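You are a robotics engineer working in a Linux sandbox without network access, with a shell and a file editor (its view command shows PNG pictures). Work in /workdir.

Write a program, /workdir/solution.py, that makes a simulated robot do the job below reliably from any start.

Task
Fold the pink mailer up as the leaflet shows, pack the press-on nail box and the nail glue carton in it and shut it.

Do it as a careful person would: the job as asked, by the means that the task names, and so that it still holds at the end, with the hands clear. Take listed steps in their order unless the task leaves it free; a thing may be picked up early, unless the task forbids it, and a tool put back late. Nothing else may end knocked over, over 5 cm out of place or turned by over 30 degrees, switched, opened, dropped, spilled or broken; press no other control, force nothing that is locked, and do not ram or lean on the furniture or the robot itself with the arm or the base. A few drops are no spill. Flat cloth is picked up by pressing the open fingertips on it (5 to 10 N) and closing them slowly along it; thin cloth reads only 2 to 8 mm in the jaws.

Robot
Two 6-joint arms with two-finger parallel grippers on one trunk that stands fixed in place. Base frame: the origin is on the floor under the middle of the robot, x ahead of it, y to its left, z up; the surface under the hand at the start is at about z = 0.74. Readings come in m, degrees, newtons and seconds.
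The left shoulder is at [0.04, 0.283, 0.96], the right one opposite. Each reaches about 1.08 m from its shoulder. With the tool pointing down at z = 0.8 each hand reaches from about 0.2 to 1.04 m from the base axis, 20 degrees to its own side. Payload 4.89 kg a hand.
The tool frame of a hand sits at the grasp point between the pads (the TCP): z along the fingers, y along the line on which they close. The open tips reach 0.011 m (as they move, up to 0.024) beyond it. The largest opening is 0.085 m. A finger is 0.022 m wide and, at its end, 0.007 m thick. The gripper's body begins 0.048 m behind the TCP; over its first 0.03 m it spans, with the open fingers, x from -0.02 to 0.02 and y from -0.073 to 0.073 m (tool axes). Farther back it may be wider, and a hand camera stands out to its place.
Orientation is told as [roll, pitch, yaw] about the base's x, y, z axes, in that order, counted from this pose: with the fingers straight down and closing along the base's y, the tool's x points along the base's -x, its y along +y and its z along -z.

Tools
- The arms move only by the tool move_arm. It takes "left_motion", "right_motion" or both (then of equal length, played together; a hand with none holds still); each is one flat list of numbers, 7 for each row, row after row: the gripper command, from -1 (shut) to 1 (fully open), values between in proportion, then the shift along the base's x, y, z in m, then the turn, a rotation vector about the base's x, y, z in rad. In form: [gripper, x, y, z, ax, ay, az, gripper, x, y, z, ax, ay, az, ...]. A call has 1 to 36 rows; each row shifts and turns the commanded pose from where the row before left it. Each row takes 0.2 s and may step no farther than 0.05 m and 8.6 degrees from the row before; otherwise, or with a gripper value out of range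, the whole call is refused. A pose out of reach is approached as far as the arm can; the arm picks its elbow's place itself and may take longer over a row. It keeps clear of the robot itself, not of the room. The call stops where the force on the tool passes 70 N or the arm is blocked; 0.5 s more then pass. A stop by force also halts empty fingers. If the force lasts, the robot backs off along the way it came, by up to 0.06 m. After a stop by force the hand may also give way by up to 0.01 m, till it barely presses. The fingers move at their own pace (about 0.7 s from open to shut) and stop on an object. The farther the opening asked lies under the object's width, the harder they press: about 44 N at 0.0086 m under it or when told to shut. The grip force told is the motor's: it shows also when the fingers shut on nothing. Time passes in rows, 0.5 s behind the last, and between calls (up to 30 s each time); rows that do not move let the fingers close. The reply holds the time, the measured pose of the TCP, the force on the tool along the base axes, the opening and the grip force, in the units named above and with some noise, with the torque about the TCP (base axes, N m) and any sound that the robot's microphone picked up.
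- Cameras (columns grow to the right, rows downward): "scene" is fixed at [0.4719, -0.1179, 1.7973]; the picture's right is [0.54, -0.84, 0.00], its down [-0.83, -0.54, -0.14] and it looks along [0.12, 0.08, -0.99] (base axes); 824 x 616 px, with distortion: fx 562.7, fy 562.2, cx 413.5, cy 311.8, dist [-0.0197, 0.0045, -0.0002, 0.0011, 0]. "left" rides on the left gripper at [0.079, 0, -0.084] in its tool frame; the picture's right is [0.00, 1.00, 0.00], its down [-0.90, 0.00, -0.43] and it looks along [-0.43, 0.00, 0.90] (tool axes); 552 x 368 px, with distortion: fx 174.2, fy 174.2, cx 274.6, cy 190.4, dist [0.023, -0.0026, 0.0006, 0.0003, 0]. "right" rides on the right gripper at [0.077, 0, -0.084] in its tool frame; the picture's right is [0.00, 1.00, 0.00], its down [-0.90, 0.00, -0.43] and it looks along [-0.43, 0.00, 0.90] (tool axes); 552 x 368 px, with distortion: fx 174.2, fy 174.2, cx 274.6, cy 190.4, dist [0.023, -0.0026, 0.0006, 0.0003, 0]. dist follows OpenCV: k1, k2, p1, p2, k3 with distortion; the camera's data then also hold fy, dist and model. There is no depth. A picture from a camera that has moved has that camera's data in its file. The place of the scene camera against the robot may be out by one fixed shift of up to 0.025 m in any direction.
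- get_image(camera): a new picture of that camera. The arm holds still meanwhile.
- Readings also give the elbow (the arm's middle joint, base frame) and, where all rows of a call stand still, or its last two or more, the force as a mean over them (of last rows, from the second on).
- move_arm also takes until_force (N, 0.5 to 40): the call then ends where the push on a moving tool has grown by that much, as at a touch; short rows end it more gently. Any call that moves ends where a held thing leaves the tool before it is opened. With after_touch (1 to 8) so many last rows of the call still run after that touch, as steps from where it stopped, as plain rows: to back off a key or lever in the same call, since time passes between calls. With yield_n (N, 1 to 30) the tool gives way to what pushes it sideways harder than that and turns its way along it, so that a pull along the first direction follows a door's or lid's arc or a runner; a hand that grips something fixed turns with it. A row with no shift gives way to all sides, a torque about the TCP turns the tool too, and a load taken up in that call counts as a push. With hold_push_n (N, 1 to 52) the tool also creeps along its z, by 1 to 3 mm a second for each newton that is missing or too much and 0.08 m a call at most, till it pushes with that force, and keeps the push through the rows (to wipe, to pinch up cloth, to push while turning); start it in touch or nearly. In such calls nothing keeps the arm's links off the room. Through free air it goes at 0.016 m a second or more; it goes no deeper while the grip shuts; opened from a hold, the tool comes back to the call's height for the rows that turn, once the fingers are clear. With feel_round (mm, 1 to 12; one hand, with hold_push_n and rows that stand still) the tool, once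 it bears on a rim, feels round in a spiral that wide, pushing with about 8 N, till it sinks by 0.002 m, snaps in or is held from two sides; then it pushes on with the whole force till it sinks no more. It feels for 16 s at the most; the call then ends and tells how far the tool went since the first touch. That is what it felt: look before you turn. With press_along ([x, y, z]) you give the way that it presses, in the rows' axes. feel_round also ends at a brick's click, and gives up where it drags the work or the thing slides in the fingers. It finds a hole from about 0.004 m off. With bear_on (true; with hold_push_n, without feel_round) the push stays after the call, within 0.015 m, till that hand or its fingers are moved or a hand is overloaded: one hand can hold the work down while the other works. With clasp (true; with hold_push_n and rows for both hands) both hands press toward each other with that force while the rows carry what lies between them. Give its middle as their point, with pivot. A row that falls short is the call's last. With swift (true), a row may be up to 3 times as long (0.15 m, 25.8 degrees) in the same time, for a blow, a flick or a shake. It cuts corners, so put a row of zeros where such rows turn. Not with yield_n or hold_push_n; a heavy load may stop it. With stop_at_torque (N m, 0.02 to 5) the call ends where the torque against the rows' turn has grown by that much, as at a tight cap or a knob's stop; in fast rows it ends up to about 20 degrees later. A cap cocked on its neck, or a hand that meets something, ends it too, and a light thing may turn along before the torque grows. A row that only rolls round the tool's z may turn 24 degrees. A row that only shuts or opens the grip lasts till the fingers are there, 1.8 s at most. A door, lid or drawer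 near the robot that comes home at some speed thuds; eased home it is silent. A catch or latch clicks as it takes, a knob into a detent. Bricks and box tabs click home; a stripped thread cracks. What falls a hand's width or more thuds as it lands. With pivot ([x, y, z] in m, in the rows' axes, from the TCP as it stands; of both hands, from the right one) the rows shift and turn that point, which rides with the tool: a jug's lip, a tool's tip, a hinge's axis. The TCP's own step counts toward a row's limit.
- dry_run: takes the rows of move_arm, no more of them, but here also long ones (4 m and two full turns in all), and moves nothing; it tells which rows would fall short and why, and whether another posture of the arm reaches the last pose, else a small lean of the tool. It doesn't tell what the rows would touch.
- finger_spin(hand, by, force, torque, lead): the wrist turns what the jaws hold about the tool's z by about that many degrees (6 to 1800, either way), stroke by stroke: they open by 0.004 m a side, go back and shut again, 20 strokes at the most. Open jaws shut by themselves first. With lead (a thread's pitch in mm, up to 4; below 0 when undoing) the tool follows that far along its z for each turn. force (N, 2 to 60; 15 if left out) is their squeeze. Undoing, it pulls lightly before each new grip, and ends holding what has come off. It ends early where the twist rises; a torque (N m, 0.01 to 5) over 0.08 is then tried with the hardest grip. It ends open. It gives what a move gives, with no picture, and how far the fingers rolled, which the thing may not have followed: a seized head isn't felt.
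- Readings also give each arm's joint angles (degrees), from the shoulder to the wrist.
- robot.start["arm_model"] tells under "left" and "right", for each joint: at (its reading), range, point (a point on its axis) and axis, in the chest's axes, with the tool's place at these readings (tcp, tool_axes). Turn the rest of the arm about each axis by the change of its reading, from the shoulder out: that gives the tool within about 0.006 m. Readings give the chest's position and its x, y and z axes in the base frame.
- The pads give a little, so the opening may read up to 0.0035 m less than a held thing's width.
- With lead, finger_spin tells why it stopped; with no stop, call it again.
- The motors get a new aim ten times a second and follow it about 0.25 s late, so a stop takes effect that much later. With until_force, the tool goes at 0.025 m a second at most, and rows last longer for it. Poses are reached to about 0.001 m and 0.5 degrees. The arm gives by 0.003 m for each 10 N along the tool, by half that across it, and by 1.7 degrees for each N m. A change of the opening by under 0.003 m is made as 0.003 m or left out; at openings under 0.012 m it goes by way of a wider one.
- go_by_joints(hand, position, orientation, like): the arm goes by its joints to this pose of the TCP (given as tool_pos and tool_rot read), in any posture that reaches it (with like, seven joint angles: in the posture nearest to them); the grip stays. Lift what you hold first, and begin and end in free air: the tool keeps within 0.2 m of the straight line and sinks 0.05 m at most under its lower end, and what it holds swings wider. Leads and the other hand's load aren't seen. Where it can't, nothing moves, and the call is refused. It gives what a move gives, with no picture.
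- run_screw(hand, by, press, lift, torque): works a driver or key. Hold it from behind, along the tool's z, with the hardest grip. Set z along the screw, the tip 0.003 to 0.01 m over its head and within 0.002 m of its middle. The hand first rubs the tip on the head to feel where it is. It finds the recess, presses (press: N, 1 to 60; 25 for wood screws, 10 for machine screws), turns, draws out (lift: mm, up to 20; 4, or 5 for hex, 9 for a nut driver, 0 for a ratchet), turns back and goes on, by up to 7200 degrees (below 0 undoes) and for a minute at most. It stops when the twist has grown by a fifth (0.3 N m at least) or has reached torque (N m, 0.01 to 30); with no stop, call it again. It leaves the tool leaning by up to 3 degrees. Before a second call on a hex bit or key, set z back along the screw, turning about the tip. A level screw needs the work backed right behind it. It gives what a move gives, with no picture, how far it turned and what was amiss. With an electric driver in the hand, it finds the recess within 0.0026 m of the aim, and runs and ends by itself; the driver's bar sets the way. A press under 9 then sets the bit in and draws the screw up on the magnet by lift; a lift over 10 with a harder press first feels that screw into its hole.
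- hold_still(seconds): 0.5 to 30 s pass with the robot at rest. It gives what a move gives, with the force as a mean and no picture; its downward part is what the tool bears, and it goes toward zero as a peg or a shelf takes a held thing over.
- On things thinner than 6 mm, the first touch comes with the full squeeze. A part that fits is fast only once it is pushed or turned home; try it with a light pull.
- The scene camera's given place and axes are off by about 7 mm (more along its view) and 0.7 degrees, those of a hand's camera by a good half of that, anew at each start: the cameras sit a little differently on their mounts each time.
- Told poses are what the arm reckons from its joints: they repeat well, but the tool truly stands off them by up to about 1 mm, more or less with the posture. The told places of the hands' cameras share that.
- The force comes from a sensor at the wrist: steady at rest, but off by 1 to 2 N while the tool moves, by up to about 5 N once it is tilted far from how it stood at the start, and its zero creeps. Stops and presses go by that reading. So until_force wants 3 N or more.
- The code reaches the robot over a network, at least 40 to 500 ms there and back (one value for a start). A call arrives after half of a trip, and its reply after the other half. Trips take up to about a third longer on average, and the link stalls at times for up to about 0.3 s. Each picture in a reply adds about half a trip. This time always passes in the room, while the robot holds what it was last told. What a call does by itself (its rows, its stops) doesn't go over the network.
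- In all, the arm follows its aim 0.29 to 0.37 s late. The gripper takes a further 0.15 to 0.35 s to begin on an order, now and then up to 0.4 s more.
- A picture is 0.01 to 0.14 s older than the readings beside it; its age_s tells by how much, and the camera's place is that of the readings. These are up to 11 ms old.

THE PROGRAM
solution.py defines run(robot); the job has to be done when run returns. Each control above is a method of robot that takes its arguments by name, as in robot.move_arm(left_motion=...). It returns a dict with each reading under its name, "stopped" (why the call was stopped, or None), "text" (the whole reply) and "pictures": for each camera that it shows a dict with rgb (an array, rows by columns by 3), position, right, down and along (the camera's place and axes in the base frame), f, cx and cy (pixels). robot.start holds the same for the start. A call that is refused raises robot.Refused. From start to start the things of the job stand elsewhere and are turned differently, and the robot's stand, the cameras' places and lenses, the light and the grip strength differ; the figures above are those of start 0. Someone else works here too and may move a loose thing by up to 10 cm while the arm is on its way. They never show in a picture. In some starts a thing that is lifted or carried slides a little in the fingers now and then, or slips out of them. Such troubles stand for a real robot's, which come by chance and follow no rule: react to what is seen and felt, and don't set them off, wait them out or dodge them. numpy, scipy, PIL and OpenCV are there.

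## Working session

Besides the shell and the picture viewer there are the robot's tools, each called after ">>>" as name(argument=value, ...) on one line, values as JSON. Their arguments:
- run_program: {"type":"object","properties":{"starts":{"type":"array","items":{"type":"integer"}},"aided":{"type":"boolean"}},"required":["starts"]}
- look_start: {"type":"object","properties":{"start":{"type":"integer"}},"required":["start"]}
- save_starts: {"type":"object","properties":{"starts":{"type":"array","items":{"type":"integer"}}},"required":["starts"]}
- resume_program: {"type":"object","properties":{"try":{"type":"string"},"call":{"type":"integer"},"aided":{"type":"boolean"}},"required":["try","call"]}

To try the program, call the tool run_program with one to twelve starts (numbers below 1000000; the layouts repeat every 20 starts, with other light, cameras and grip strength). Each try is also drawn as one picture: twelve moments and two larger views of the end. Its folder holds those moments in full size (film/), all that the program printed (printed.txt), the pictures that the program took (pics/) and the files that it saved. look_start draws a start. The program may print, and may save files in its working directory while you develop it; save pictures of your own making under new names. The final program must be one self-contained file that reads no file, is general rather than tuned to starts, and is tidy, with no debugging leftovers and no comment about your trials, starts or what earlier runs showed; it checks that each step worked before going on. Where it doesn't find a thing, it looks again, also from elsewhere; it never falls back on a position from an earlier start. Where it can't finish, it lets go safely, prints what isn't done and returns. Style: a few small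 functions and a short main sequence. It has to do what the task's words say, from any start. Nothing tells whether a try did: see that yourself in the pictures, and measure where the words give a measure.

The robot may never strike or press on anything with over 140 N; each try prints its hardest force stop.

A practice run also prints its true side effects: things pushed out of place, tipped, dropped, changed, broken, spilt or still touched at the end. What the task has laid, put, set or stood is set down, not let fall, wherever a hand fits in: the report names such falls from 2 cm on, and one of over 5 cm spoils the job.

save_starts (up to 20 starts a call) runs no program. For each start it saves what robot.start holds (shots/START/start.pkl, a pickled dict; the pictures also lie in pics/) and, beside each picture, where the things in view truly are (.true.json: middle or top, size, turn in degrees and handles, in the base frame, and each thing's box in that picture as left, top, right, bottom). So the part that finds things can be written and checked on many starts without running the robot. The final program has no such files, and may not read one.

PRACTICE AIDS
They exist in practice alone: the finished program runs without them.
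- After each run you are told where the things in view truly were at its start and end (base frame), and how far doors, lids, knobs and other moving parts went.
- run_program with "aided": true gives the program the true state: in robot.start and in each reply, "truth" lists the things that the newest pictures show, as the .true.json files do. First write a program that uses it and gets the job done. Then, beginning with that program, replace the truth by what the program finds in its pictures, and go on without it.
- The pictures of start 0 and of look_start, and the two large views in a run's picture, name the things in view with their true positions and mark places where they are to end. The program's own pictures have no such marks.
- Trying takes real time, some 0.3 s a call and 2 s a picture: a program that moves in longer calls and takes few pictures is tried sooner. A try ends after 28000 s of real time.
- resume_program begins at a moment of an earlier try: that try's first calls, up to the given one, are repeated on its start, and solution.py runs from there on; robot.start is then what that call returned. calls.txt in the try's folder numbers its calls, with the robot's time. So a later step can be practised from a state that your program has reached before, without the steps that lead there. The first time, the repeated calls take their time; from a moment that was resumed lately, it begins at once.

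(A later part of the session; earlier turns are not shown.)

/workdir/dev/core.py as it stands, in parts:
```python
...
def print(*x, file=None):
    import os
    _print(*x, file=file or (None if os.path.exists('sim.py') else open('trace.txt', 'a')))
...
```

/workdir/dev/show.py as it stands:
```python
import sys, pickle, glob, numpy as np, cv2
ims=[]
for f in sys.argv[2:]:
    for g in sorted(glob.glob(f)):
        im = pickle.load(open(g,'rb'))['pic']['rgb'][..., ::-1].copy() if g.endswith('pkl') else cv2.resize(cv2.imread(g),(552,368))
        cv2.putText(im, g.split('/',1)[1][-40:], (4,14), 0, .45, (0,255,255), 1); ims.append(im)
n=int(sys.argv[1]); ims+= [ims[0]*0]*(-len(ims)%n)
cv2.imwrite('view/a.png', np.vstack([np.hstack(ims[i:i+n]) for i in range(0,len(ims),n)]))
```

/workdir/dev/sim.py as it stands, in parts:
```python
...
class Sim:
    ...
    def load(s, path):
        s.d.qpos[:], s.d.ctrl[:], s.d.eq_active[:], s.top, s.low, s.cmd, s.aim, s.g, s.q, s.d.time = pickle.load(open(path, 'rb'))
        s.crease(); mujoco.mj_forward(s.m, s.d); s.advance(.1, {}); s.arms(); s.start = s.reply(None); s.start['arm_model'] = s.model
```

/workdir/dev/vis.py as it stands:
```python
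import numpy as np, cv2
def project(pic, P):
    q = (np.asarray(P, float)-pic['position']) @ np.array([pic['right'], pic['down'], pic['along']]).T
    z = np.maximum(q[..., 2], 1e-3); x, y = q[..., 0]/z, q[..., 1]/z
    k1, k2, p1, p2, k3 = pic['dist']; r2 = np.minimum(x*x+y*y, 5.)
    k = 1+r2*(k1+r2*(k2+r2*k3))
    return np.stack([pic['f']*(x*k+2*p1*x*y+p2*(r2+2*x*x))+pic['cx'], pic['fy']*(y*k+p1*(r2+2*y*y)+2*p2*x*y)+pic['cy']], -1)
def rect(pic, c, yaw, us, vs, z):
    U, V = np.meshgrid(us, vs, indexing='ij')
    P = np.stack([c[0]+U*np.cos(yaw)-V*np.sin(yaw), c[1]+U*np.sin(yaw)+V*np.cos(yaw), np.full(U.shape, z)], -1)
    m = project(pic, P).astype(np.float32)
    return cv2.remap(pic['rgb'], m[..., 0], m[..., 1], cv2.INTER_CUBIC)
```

```bash
cd /workdir; for d in runs/030_start* runs/027_start17 runs/029_start9; do echo $d $(ls $d/log*.pkl | sed 's/.*log//; s/.pkl//; s/_left/L/; s/_right/R/' | tr '\n' ' '); done; cat shots/0/pics/000_left.true.json | head -c 2500
```

```text
runs/030_start0 01_surveyL 02_surveyR 03_calibL 04_calibR 05_flatL 06_flatR 07_raise_frontL 08_raise_frontR 09_raise_frontL 10_raise_frontR 11_tipR 12_hookedL 13_raise_backL 14_raise_backR 15_centreL 16_centreR 17_bend_frontL 18_bend_frontR 19_fold_earsL 20_fold_earsR 21_fold_earsL 22_fold_earsR 23_flapL 24_roll_sideL 25_roll_sideR 26_roll_sideL 27_roll_sideR 28_centreL 29_centreR
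runs/030_start11 01_surveyL 02_surveyR 03_calibL 04_calibR 05_flatL 06_flatR 07_raise_frontL 08_raise_frontR 09_tipL 10_hookedR 11_raise_backL 12_raise_backR 13_centreL 14_centreR 15_bend_frontL 16_bend_frontR 17_fold_earsL 18_fold_earsR 19_fold_earsL 20_fold_earsR 21_flapR 22_roll_sideL 23_roll_sideR 24_roll_sideL 25_roll_sideR 26_lean_lidL 27_lean_lidR 28_goodR 29_packL 30_packR 31_goodL 32_packL 33_packR 34_fold_wingL 35_fold_wingR 36_fold_wingL 37_fold_wingR 38_tuckL 39_enterL 40_downL 41_shutL 42_shutR 43_roll_sideL 44_roll_sideR 45_centreL 46_centreR
runs/030_start18 01_surveyL 02_surveyR 03_calibL 04_calibR 05_flatL 06_flatR 07_raise_frontL 08_raise_frontR 09_raise_frontL 10_raise_frontR 11_tipR 12_hookedL 13_raise_backL 14_raise_backR 15_centreL 16_centreR 17_bend_frontL 18_bend_frontR 19_fold_earsL 20_fold_earsR 21_fold_earsL 22_fold_earsR 23_flapL 24_roll_sideL 25_roll_sideR 26_roll_sideL 27_roll_sideR 28_roll_sideL 29_roll_sideR
runs/030_start4 01_surveyL 02_surveyR 03_calibL 04_calibR 05_flatL 06_flatR 07_raise_frontL 08_raise_frontR 09_tipR 10_hookedL 11_raise_backL 12_raise_backR 13_centreL 14_centreR 15_bend_frontL 16_bend_frontR 17_fold_earsL 18_fold_earsR 19_fold_earsL 20_fold_earsR 21_flapL 22_roll_sideL 23_roll_sideR 24_roll_sideL 25_roll_sideR
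runs/030_start7 01_surveyL 02_surveyR 03_calibL 04_calibR 05_flatL 06_flatR 07_raise_frontL 08_raise_frontR 09_tipR 10_hookedL 11_raise_backL 12_raise_backR 13_centreL 14_centreR 15_bend_frontL 16_bend_frontR 17_fold_earsL 18_fold_earsR 19_fold_earsL 20_fold_earsR 21_flapL 22_roll_sideL 23_roll_sideR 24_roll_sideL 25_roll_sideR 26_lean_lidL 27_lean_lidR 28_goodR 29_packL 30_packR 31_goodL 32_packL 33_packR 34_fold_wingL 35_fold_wingR 36_fold_wingL 37_fold_wingR 38_tuckR 39_enterR 40_downR 41_shutL 42_shutR
runs/030_start9 01_surveyL 02_surveyR 03_calibL 04_calibR 05_flatL 06_flatR 07_raise_frontL 08_raise_frontR 09_raise_frontL 10_raise_frontR 11_tipR 12_hookedL 13_raise_backL 14_raise_backR 15_centreL 16_centreR 17_bend_frontL 18_bend_frontR 19_fold_earsL 20_fold_earsR 21_fold_earsL 22_fold_earsR 23_flapL 24_roll_sideL 25_roll_sideR 26_roll_sideL 27_roll_sideR 28_lean_lidL 29_lean_lidR 30_goodR 31_packL 32_packR 33_goodL 34_packL 35_packR 36_fold_wingL 37_fold_wingR 38_fold_wingL 39_fold_wingR 40_tuckR 41_enterR 42_downR 43_shutL 44_shutR 45_enterR 46_downR 47_shutL 48_shutR
runs/027_start17 01_FL 02_carryL 03_tipR 04_pinR 05_BtopR 06_B_scene 07_BL 08_BR 09_F2_scene 10_F2L 11_F2R 12_earsR 13_earsL 14_sideL 15_freeL 16_sideR 17_freeR 18_tray_scene 19_trayL 20_trayR 21_glue_scene 22_glueL 23_glueR 24_nail_scene 25_nailL 26_nailR 27_wingL 28_wing_scene 29_wingL 30_wingR 31_wingR 32_wing_scene 33_wingL 34_wingR 35_tuckR 36_tuckR 37_bendR 38_tuck_scene 39_tuckL 40_tuckR 41_enterR 42_inR 43_downR 44_homeR 45_end_scene 46_endL 47_endR
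runs/029_start9 01_FL 02_carryL 03_tipR 04_pinR 05_BtopR 06_B_scene 07_BL 08_BR 09_F2_scene 10_F2L 11_F2R 12_earsR 13_earsL 14_sideL 15_freeL 16_sideR 17_freeR 18_tray_scene 19_trayL 20_trayR
{"time_s": 0.0, "things": [{"name": "pink mailer", "centre": [0.596, -0.043, 0.741], "size": [0.186, 0.108, 0.003], "yaw": -95.0, "tilt": 0, "foot_top_z": [0.74, 0.743], "box": [74, 111, 197, 181]}, {"name": "press-on nail box", "centre": [0.676, 0.312, 0.748], "size": [0.1, 0.054, 0.017], "yaw": 112.0, "tilt": 0, "foot_top_z": [0.74, 0.757], "box": [301, 168, 359, 211]}, {"name": "pink mailer inside", "top": [0.6, -0.044, 0.743], "size": [0.142, 0.081], "yaw": -95.0}, {"name": "nail glue carton", "centre": [0.676, -0.411, 0.748], "size": [0.085, 0.04, 0.017], "yaw": -113.0, "tilt": 0, "foot_top_z": [0.74, 0.757], "box": [-13, 187, -4, 207]}, {"name": "pink mailer left inner wall", "centre": [0.611, 0.144, 0.741], "handles": [[0.613, 0.165, 0.741]], "moves": "turns", "axis": [1.0, -0.08, 0.0], "pivot": [0.609, 0.115, 0.741], "now": 0.0, "shut_open": [90.0, 0.0], "box": [227, 127, 262, 182]}, {"name": "pink mailer left wall top", "centre": [0.608, 0.112, 0.741], "moves": "turns", "axis": [1.0, -0.08, 0.0], "pivot": [0.608, 0.109, 0.741], "now": 0.0, "shut_open": [90.0, 0.0], "box": [224, 127, 230, 182]}, {"name": "pink mailer left outer wall", "centre": [0.606, 0.079, 0.741], "moves": "turns", "axis": [1.0, -0.08, 0.0], "pivot": [0.603, 0.05, 0.741], "now": -0.0, "shut_open": [90.0, 0.0], "box": [189, 122, 227, 183]}, {"name": "pink mailer left front ear", "centre": [0.523, 0.077, 0.741], "handles": [[0.528, 0.095, 0.741]], "moves": "turns", "axis": [1.0, -0.08, 0.0], "pivot": [0.519, 0.053, 0.741], "now": -0.0, "shut_open": [90.0, 0.0], "box": [182, 83, 216, 123]}, {"name": "pink mailer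 left back ear", "centre": [0.687, 0.063, 0.741], "handles": [[0.684, 0.082, 0.741]], "moves": "turns", "axis": [1.0, -0.08, 0.0], "pivot": [0.687, 0.04, 0.741], "now": 0.0, "shut_open": [90.0, 0.0], "box": [195, 182, 221, 205]}, {"name": "pink mailer right inner wall", "centre": [0.581, -0.231, 0.741], "handles": [[0.579, -0.252, 0.741]], "moves": "turns", "axis": [-1.0, 0.08, 0.0], "pivot": [0.583, -0.202, 0.741], "now": 0.0, "shut_open": [90.0, 0.0], "box": [-5, 109, 61, 169]}, {"name": "pink mailer left lid wing", "centre": [0.77, 0.047, 0.741], "handles": [[0.782, 0.066, 0.741]], "moves": "turns", "axis": [1.0, -0.08, 0.0], "pivot": [0.766, 0.025, 0.741], "now": 0.0, "shut_open": [90.0, 0.0], "box": [195, 207, 221, 237]}, {"name": "pink mailer right wall top", "centre": [0.583, -0.199, 0.741], "moves": "turns", "axis": [-1.0, 0.08, 0.0], "pivot": [0.584, -0.195, 0.741],
```

```bash
cd /workdir; python3 dev/show.py 3 'runs/030_start7/log0[1-6]*' 'runs/030_start7/log08*' 'runs/030_start7/log1[04]*'
```

```text
(no output)
```

View /workdir/view/a.png

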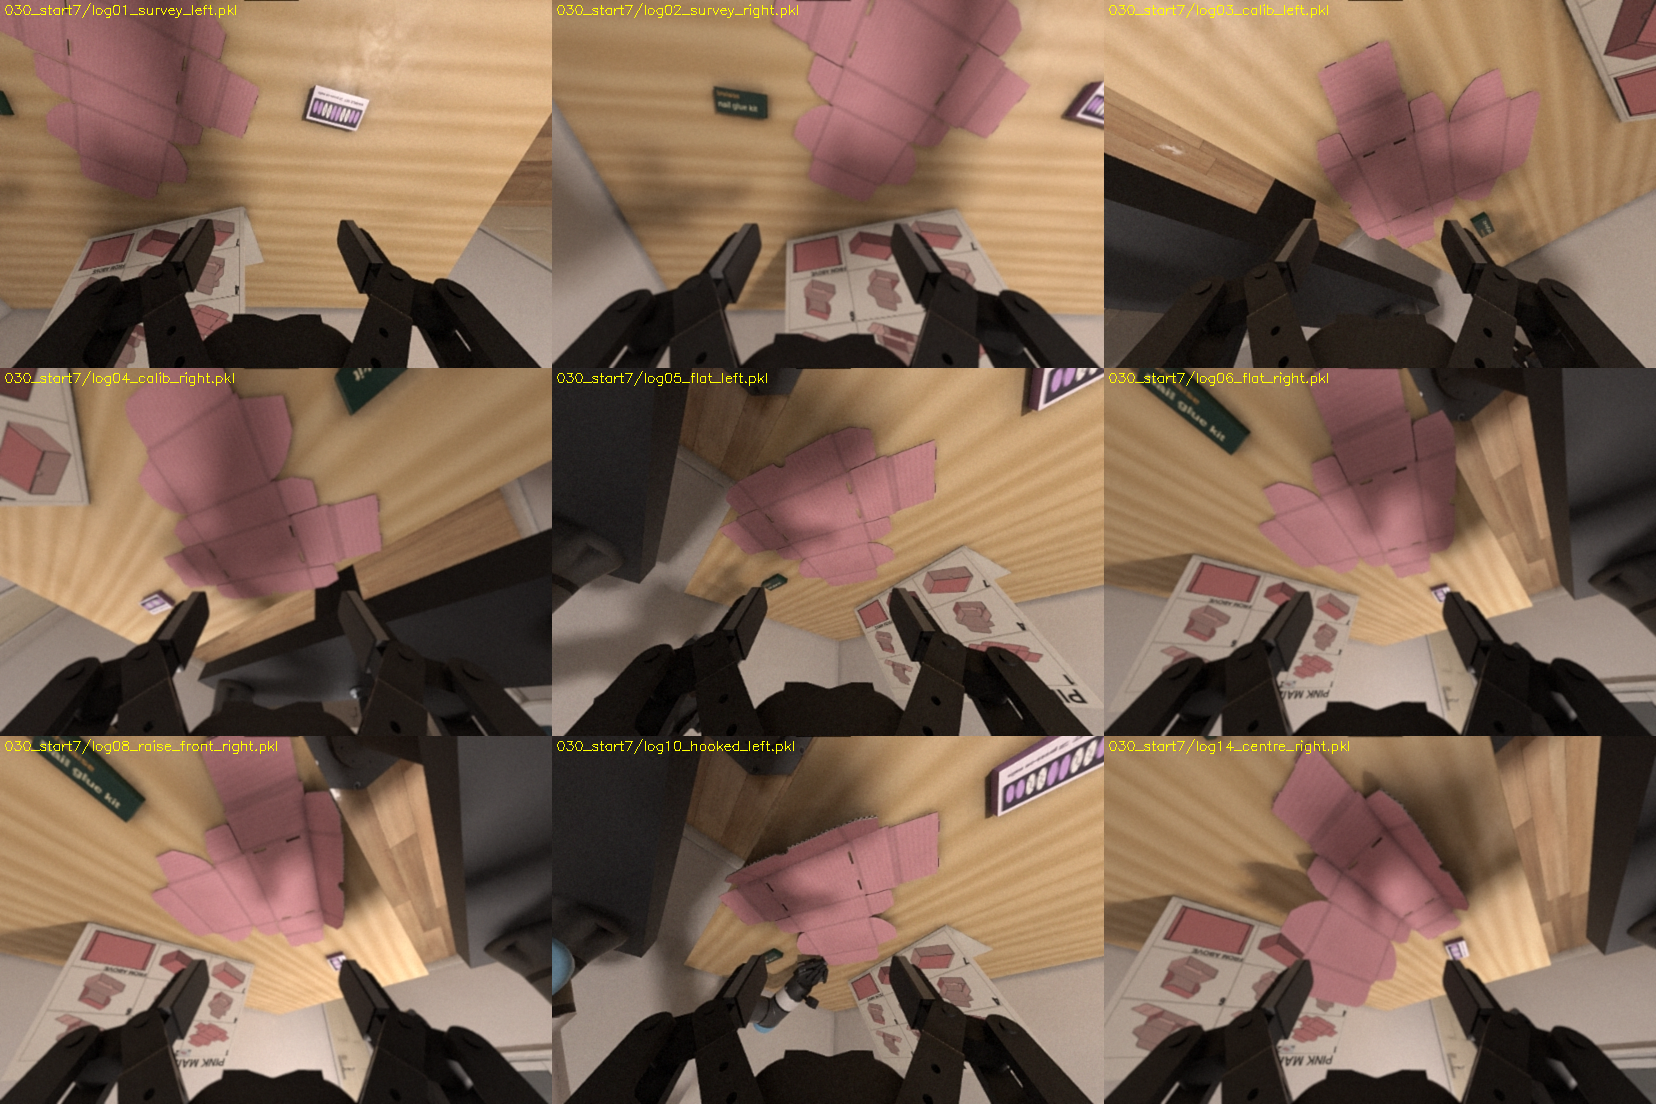

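```bash
cd /workdir; python3 dev/show.py 3 'runs/030_start7/log1[79]*' 'runs/030_start7/log2[1-4]*' 'runs/030_start7/log3[268]*' 'runs/030_start7/log4[12]*' 'runs/030_start9/log43*'
```

```text
(no output)
```

View /workdir/view/a.png

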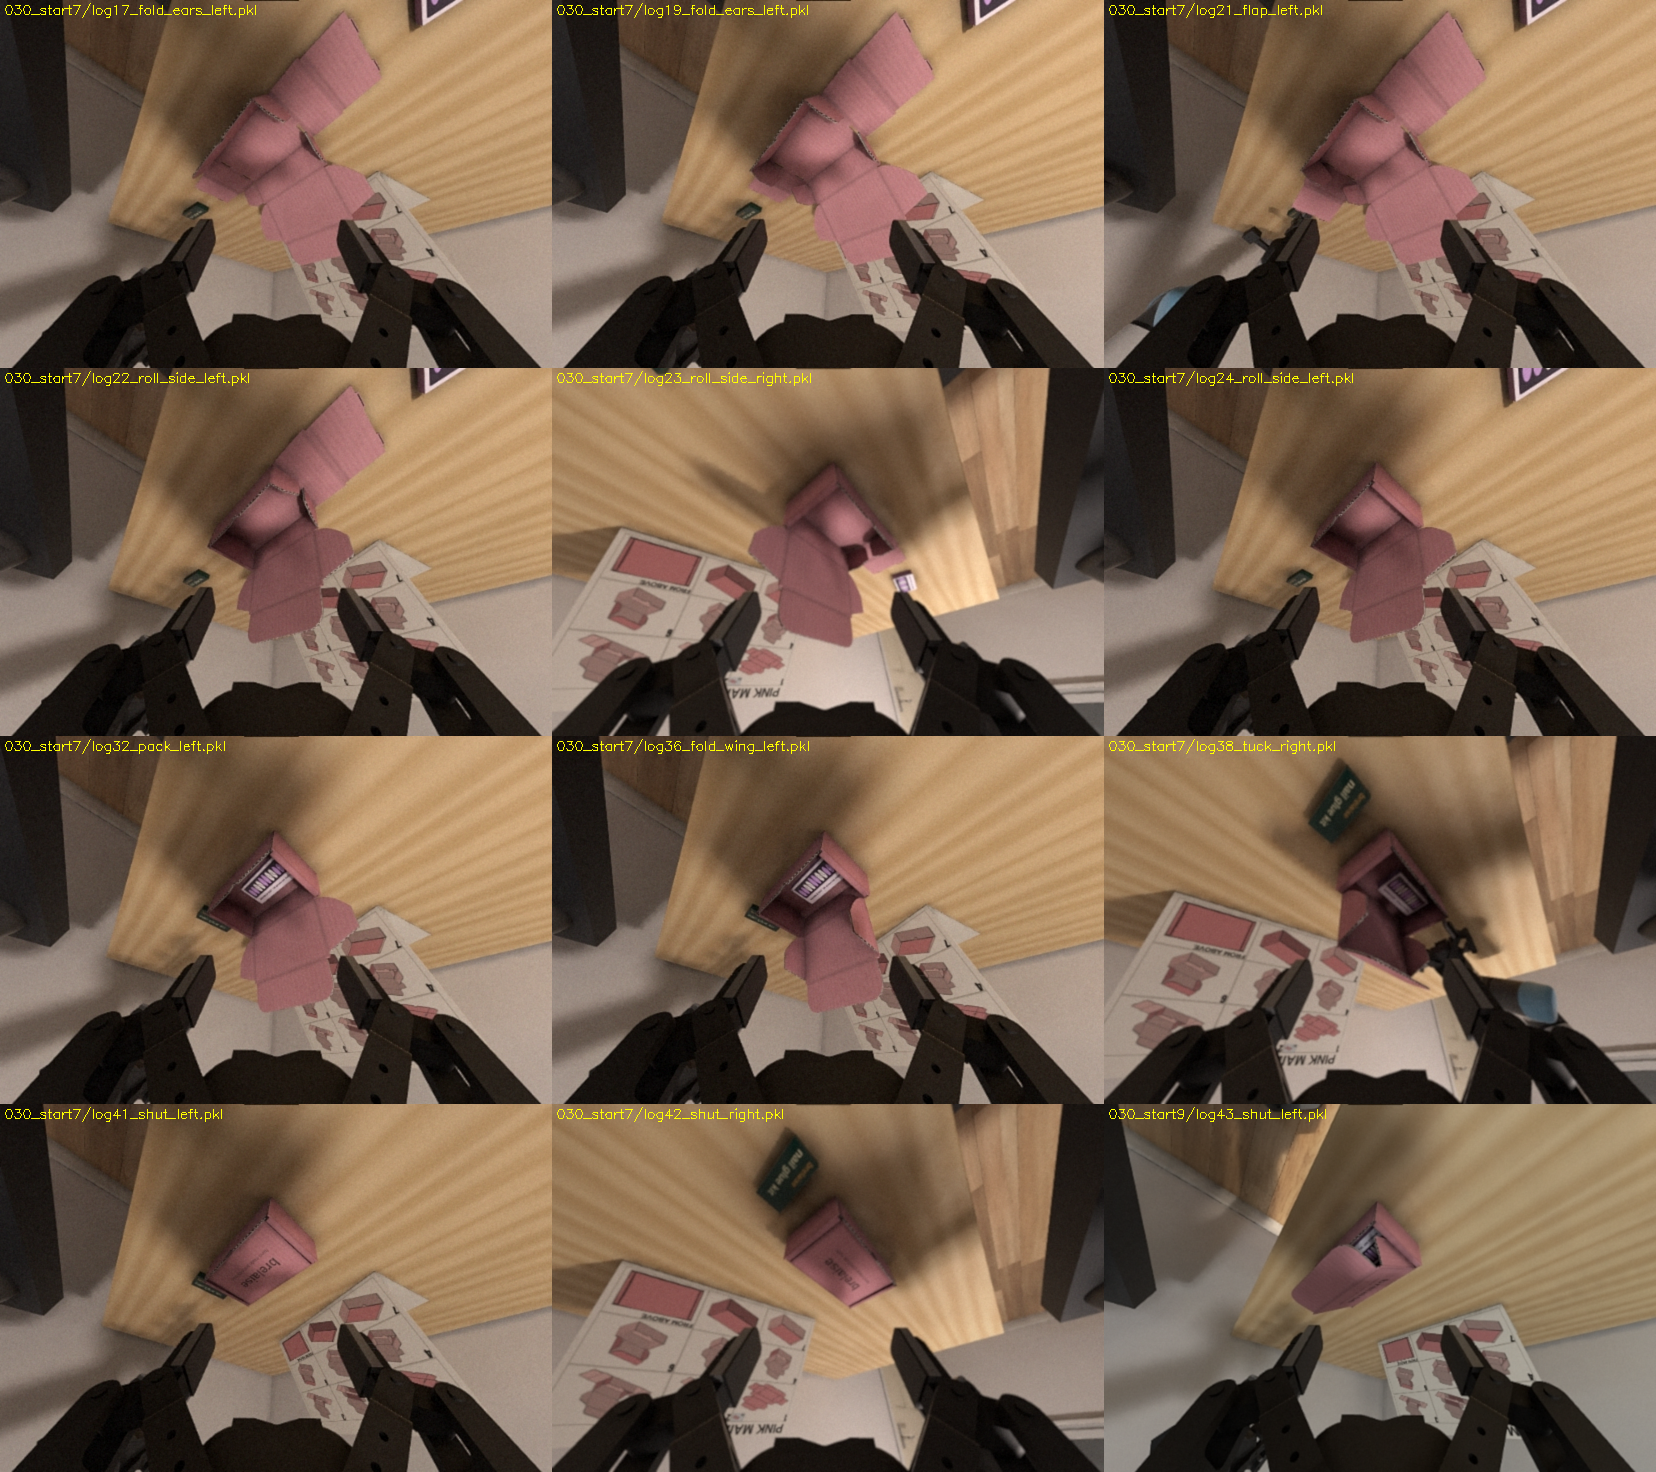

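```bash
cd /workdir
cat > /tmp/c.py <<'E'
import pickle, json, numpy as np, cv2, sys
sys.path.insert(0,'dev')
from vis import *
ims=[]
for s in range(20):
    st=pickle.load(open(f'shots/{s}/start.pkl','rb')); T={}
    for c in ('scene','left','right'):
        for t in json.load(open(f'shots/{s}/pics/000_{c}.true.json'))['things']: T[t['name']]=t
    line=f'{s:2d}'
    for c in ('left','right'):
        pic=st['pictures'][c]; L=np.log(cv2.GaussianBlur(pic['rgb'].astype(np.float32),(0,0),1)+4); p=L[...,0]+L[...,2]-2*L[...,1]
        m=T['pink mailer']; 
        q=rect(dict(pic,rgb=p),m['centre'],np.radians(m['yaw']+90),np.linspace(-.09,.2,30),np.linspace(-.07,.07,15),.743); q=q[q!=0]
        w=p[20:200].ravel(); w=w[w<0.15]
        line+=f" | pink {np.percentile(q,10) if len(q) else 0:.2f} {np.median(q) if len(q) else 0:.2f} wood {np.median(w):.2f} {np.percentile(w,90):.2f} grip {np.median(p[335:360,240:310]):.2f} br {np.median(pic['rgb'][20:200,:,0]):.0f}"
    print(line); ims.append(cv2.resize(st['pictures']['left' if s%2 else 'right']['rgb'],(331,221),interpolation=cv2.INTER_AREA))
cv2.imwrite('view/a.png',np.vstack([np.hstack(ims[i:i+5]) for i in range(0,20,5)])[...,::-1])
import glob
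for d in sorted(glob.glob('runs/030_start*')):
    o=[]
    for f in sorted(glob.glob(d+'/log*pkl')):
        r=pickle.load(open(f,'rb'))
        for t in r['truth']:
            if t['name']=='pink mailer' and t['tilt']: o.append((f.split('log')[1][:-4],t['tilt']))
    print(d,o)
E
python3 /tmp/c.py
```

```text
 0 | pink 0.39 0.41 wood -0.06 0.01 grip 0.02 br 147 | pink 0.41 0.43 wood -0.07 0.04 grip 0.05 br 144
 1 | pink 0.42 0.44 wood -0.04 0.01 grip 0.08 br 129 | pink 0.08 0.10 wood -0.37 0.10 grip -0.43 br 86
 2 | pink 0.38 0.39 wood -0.09 -0.04 grip 0.02 br 161 | pink 0.36 0.38 wood -0.11 -0.01 grip -0.00 br 147
 3 | pink 0.42 0.43 wood -0.05 -0.01 grip 0.03 br 172 | pink 0.41 0.43 wood -0.07 0.04 grip 0.03 br 139
 4 | pink 0.35 0.38 wood -0.10 -0.04 grip 0.01 br 171 | pink 0.37 0.40 wood -0.08 0.02 grip 0.02 br 160
 5 | pink 0.40 0.41 wood -0.06 -0.02 grip 0.02 br 141 | pink 0.43 0.45 wood -0.05 -0.02 grip 0.08 br 160
 6 | pink 0.45 0.46 wood -0.03 0.02 grip 0.08 br 139 | pink 0.44 0.46 wood -0.04 0.06 grip 0.10 br 159
 7 | pink 0.40 0.41 wood -0.08 -0.03 grip 0.03 br 174 | pink 0.40 0.42 wood -0.09 0.02 grip 0.07 br 159
 8 | pink 0.39 0.40 wood -0.08 -0.03 grip 0.03 br 143 | pink 0.37 0.39 wood -0.10 0.00 grip 0.02 br 145
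 9 | pink 0.35 0.36 wood -0.10 -0.02 grip 0.00 br 154 | pink 0.34 0.36 wood -0.14 -0.03 grip -0.00 br 134
10 | pink 0.37 0.39 wood -0.08 -0.01 grip -0.00 br 134 | pink 0.37 0.39 wood -0.05 0.00 grip 0.01 br 130
11 | pink 0.39 0.40 wood -0.08 -0.03 grip 0.04 br 154 | pink 0.38 0.39 wood -0.10 0.02 grip 0.03 br 167
12 | pink 0.42 0.44 wood -0.05 0.01 grip 0.07 br 129 | pink 0.39 0.42 wood -0.09 0.01 grip 0.04 br 140
13 | pink 0.42 0.44 wood -0.04 0.00 grip 0.06 br 175 | pink 0.39 0.41 wood -0.09 0.02 grip 0.05 br 155
14 | pink 0.46 0.48 wood 0.01 0.06 grip 0.12 br 154 | pink 0.45 0.46 wood -0.01 0.06 grip 0.09 br 144
15 | pink 0.43 0.44 wood -0.04 0.00 grip 0.06 br 155 | pink 0.45 0.46 wood -0.03 0.08 grip 0.10 br 136
16 | pink 0.39 0.41 wood -0.06 -0.03 grip 0.02 br 183 | pink 0.40 0.42 wood -0.09 0.03 grip 0.05 br 165
17 | pink 0.40 0.41 wood -0.06 -0.00 grip 0.04 br 129 | pink 0.06 0.36 wood -0.08 -0.02 grip -0.03 br 139
18 | pink 0.41 0.43 wood -0.05 -0.01 grip 0.08 br 140 | pink 0.39 0.41 wood -0.09 -0.00 grip 0.04 br 154
19 | pink 0.44 0.46 wood -0.05 0.03 grip 0.10 br 151 | pink 0.46 0.48 wood -0.01 0.09 grip 0.12 br 164
runs/030_start0 [('11_tip_right', 14), ('12_hooked_left', 5)]
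runs/030_start11 [('09_tip_left', 14), ('10_hooked_right', 4)]
runs/030_start18 [('11_tip_right', 15), ('12_hooked_left', 5)]
runs/030_start4 [('09_tip_right', 14), ('10_hooked_left', 4)]
runs/030_start7 [('09_tip_right', 15), ('10_hooked_left', 5)]
runs/030_start9 [('11_tip_right', 15), ('12_hooked_left', 5)]
```

View /workdir/view/a.png

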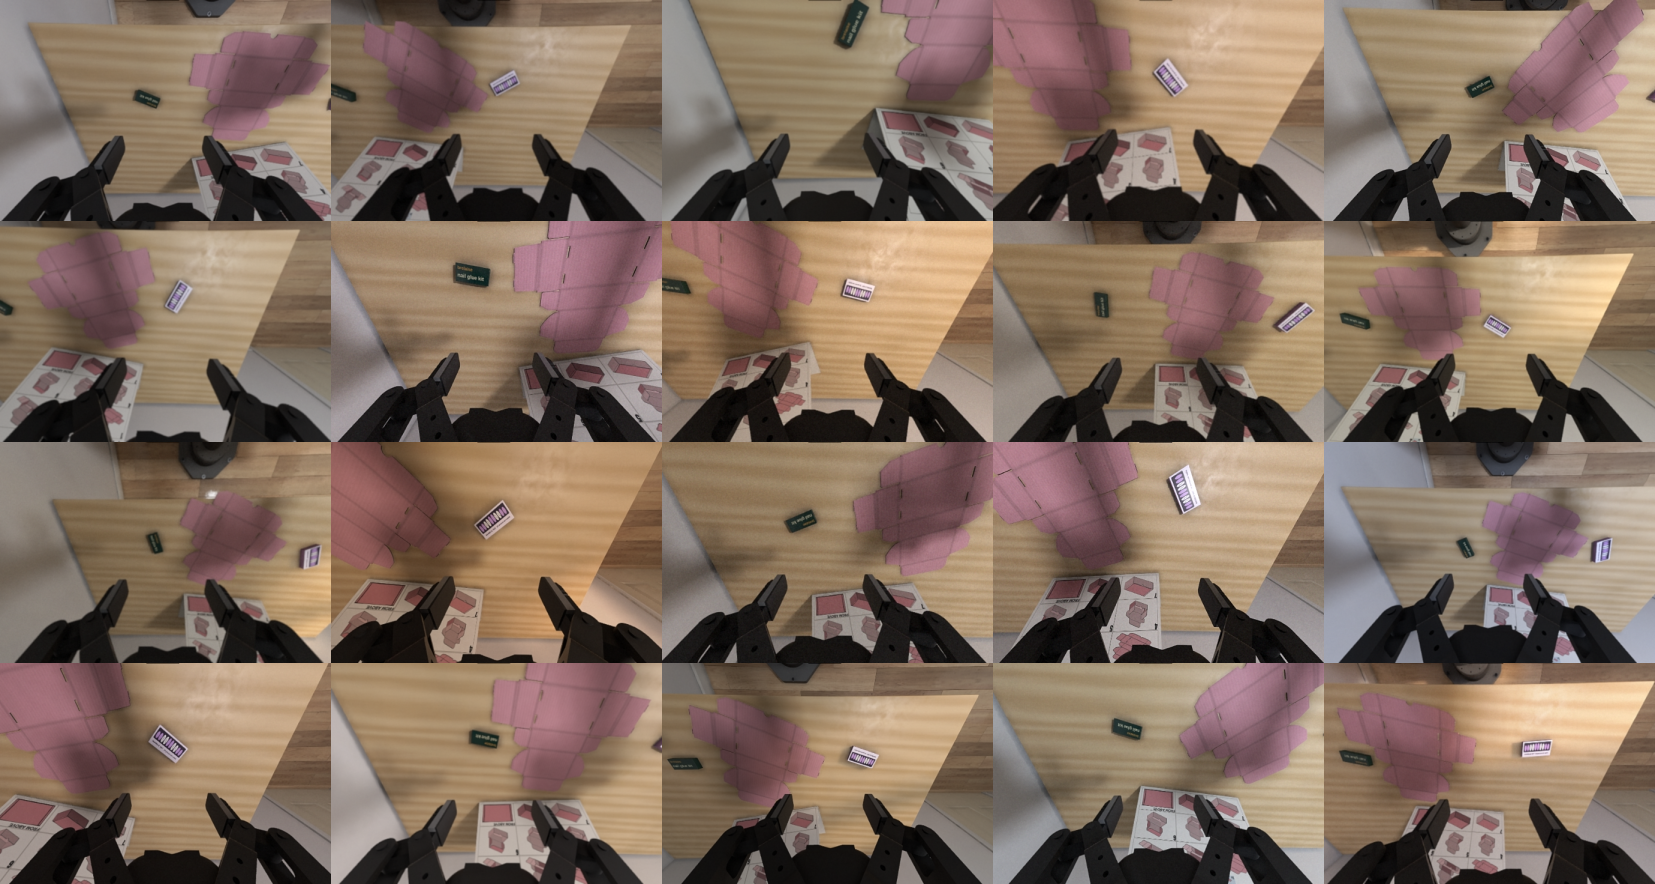

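```bash
cd /workdir; python3 dev/show.py 2 shots/1/pics/000_right.png shots/17/pics/000_right.png; cat > /tmp/c.py <<'E'
import pickle, glob, numpy as np, cv2
for d in sorted(glob.glob('runs/030_start*')):
    o=[]
    for f in sorted(glob.glob(d+'/log*pkl')):
        r=pickle.load(open(f,'rb')); rgb=r['pic']['rgb'].astype(float); g=np.log(rgb[335:365,240:310].mean((0,1))+4)
        o.append(f"{100*(g[0]+g[2]-2*g[1]):.0f}/{np.exp(g[1])-4:.0f}")
    print(d,*o)
E
python3 /tmp/c.py
```

```text
runs/030_start0 3/17 4/38 -0/30 5/30 1/24 4/52 1/25 4/59 0/26 4/55 5/44 -0/24 -0/23 4/57 2/24 4/54 1/23 4/52 1/22 4/53 1/22 4/47 1/24 2/22 4/55 3/22 4/51 1/24 4/60
runs/030_start11 13/110 2/23 2/75 3/23 2/104 2/16 2/99 2/13 -1/27 0/15 2/103 -1/16 2/86 -1/17 2/96 -1/16 2/100 -2/14 2/97 -1/19 -0/15 2/101 -2/16 2/100 -1/17 2/108 -1/17 0/18 2/95 -2/18 -8/106 2/100 -2/15 2/108 -2/16 2/98 -2/16 2/95 2/34 2/28 2/103 -2/17 2/98 -2/17 2/107 -2/19
runs/030_start18 6/15 3/21 3/26 3/29 3/16 1/20 3/17 1/18 3/17 0/18 3/50 1/17 1/17 4/16 2/18 1/20 1/18 0/21 1/21 -0/20 1/20 -0/22 2/17 2/19 -1/21 0/17 -0/20 1/21 -0/20
runs/030_start4 -0/19 5/22 -1/34 2/25 -4/23 1/21 -3/24 1/23 3/56 -5/20 -5/23 4/21 -3/22 2/21 -4/24 2/20 -4/22 2/21 -4/22 2/22 -4/25 -4/21 2/26 -4/23 2/21
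runs/030_start7 3/19 7/30 -2/32 5/26 -1/20 4/31 -1/18 4/36 5/43 0/19 1/19 4/34 -2/21 4/32 -2/21 4/32 -2/20 4/31 -3/23 4/36 -2/21 -3/21 4/34 -4/21 4/33 -5/23 4/35 -0/22 -4/23 4/36 -4/19 -5/22 4/34 -6/22 3/34 -6/21 4/36 3/31 7/18 7/21 -7/20 3/30
runs/030_start9 -1/19 -3/17 -4/31 -1/22 -5/23 -3/20 -5/24 -4/17 -5/25 -4/21 -2/46 -5/26 -5/22 -3/18 -4/24 -4/15 -5/22 -4/17 -5/21 -4/17 -5/24 -4/18 -5/24 -5/23 -5/19 -6/24 -5/17 -7/26 -5/19 -5/19 -7/23 -5/17 -8/18 -6/28 -6/18 -6/25 -5/18 -7/23 -6/19 -5/17 1/18 -1/18 -7/23 -5/19 1/18 -1/18 -6/29 -5/19
```

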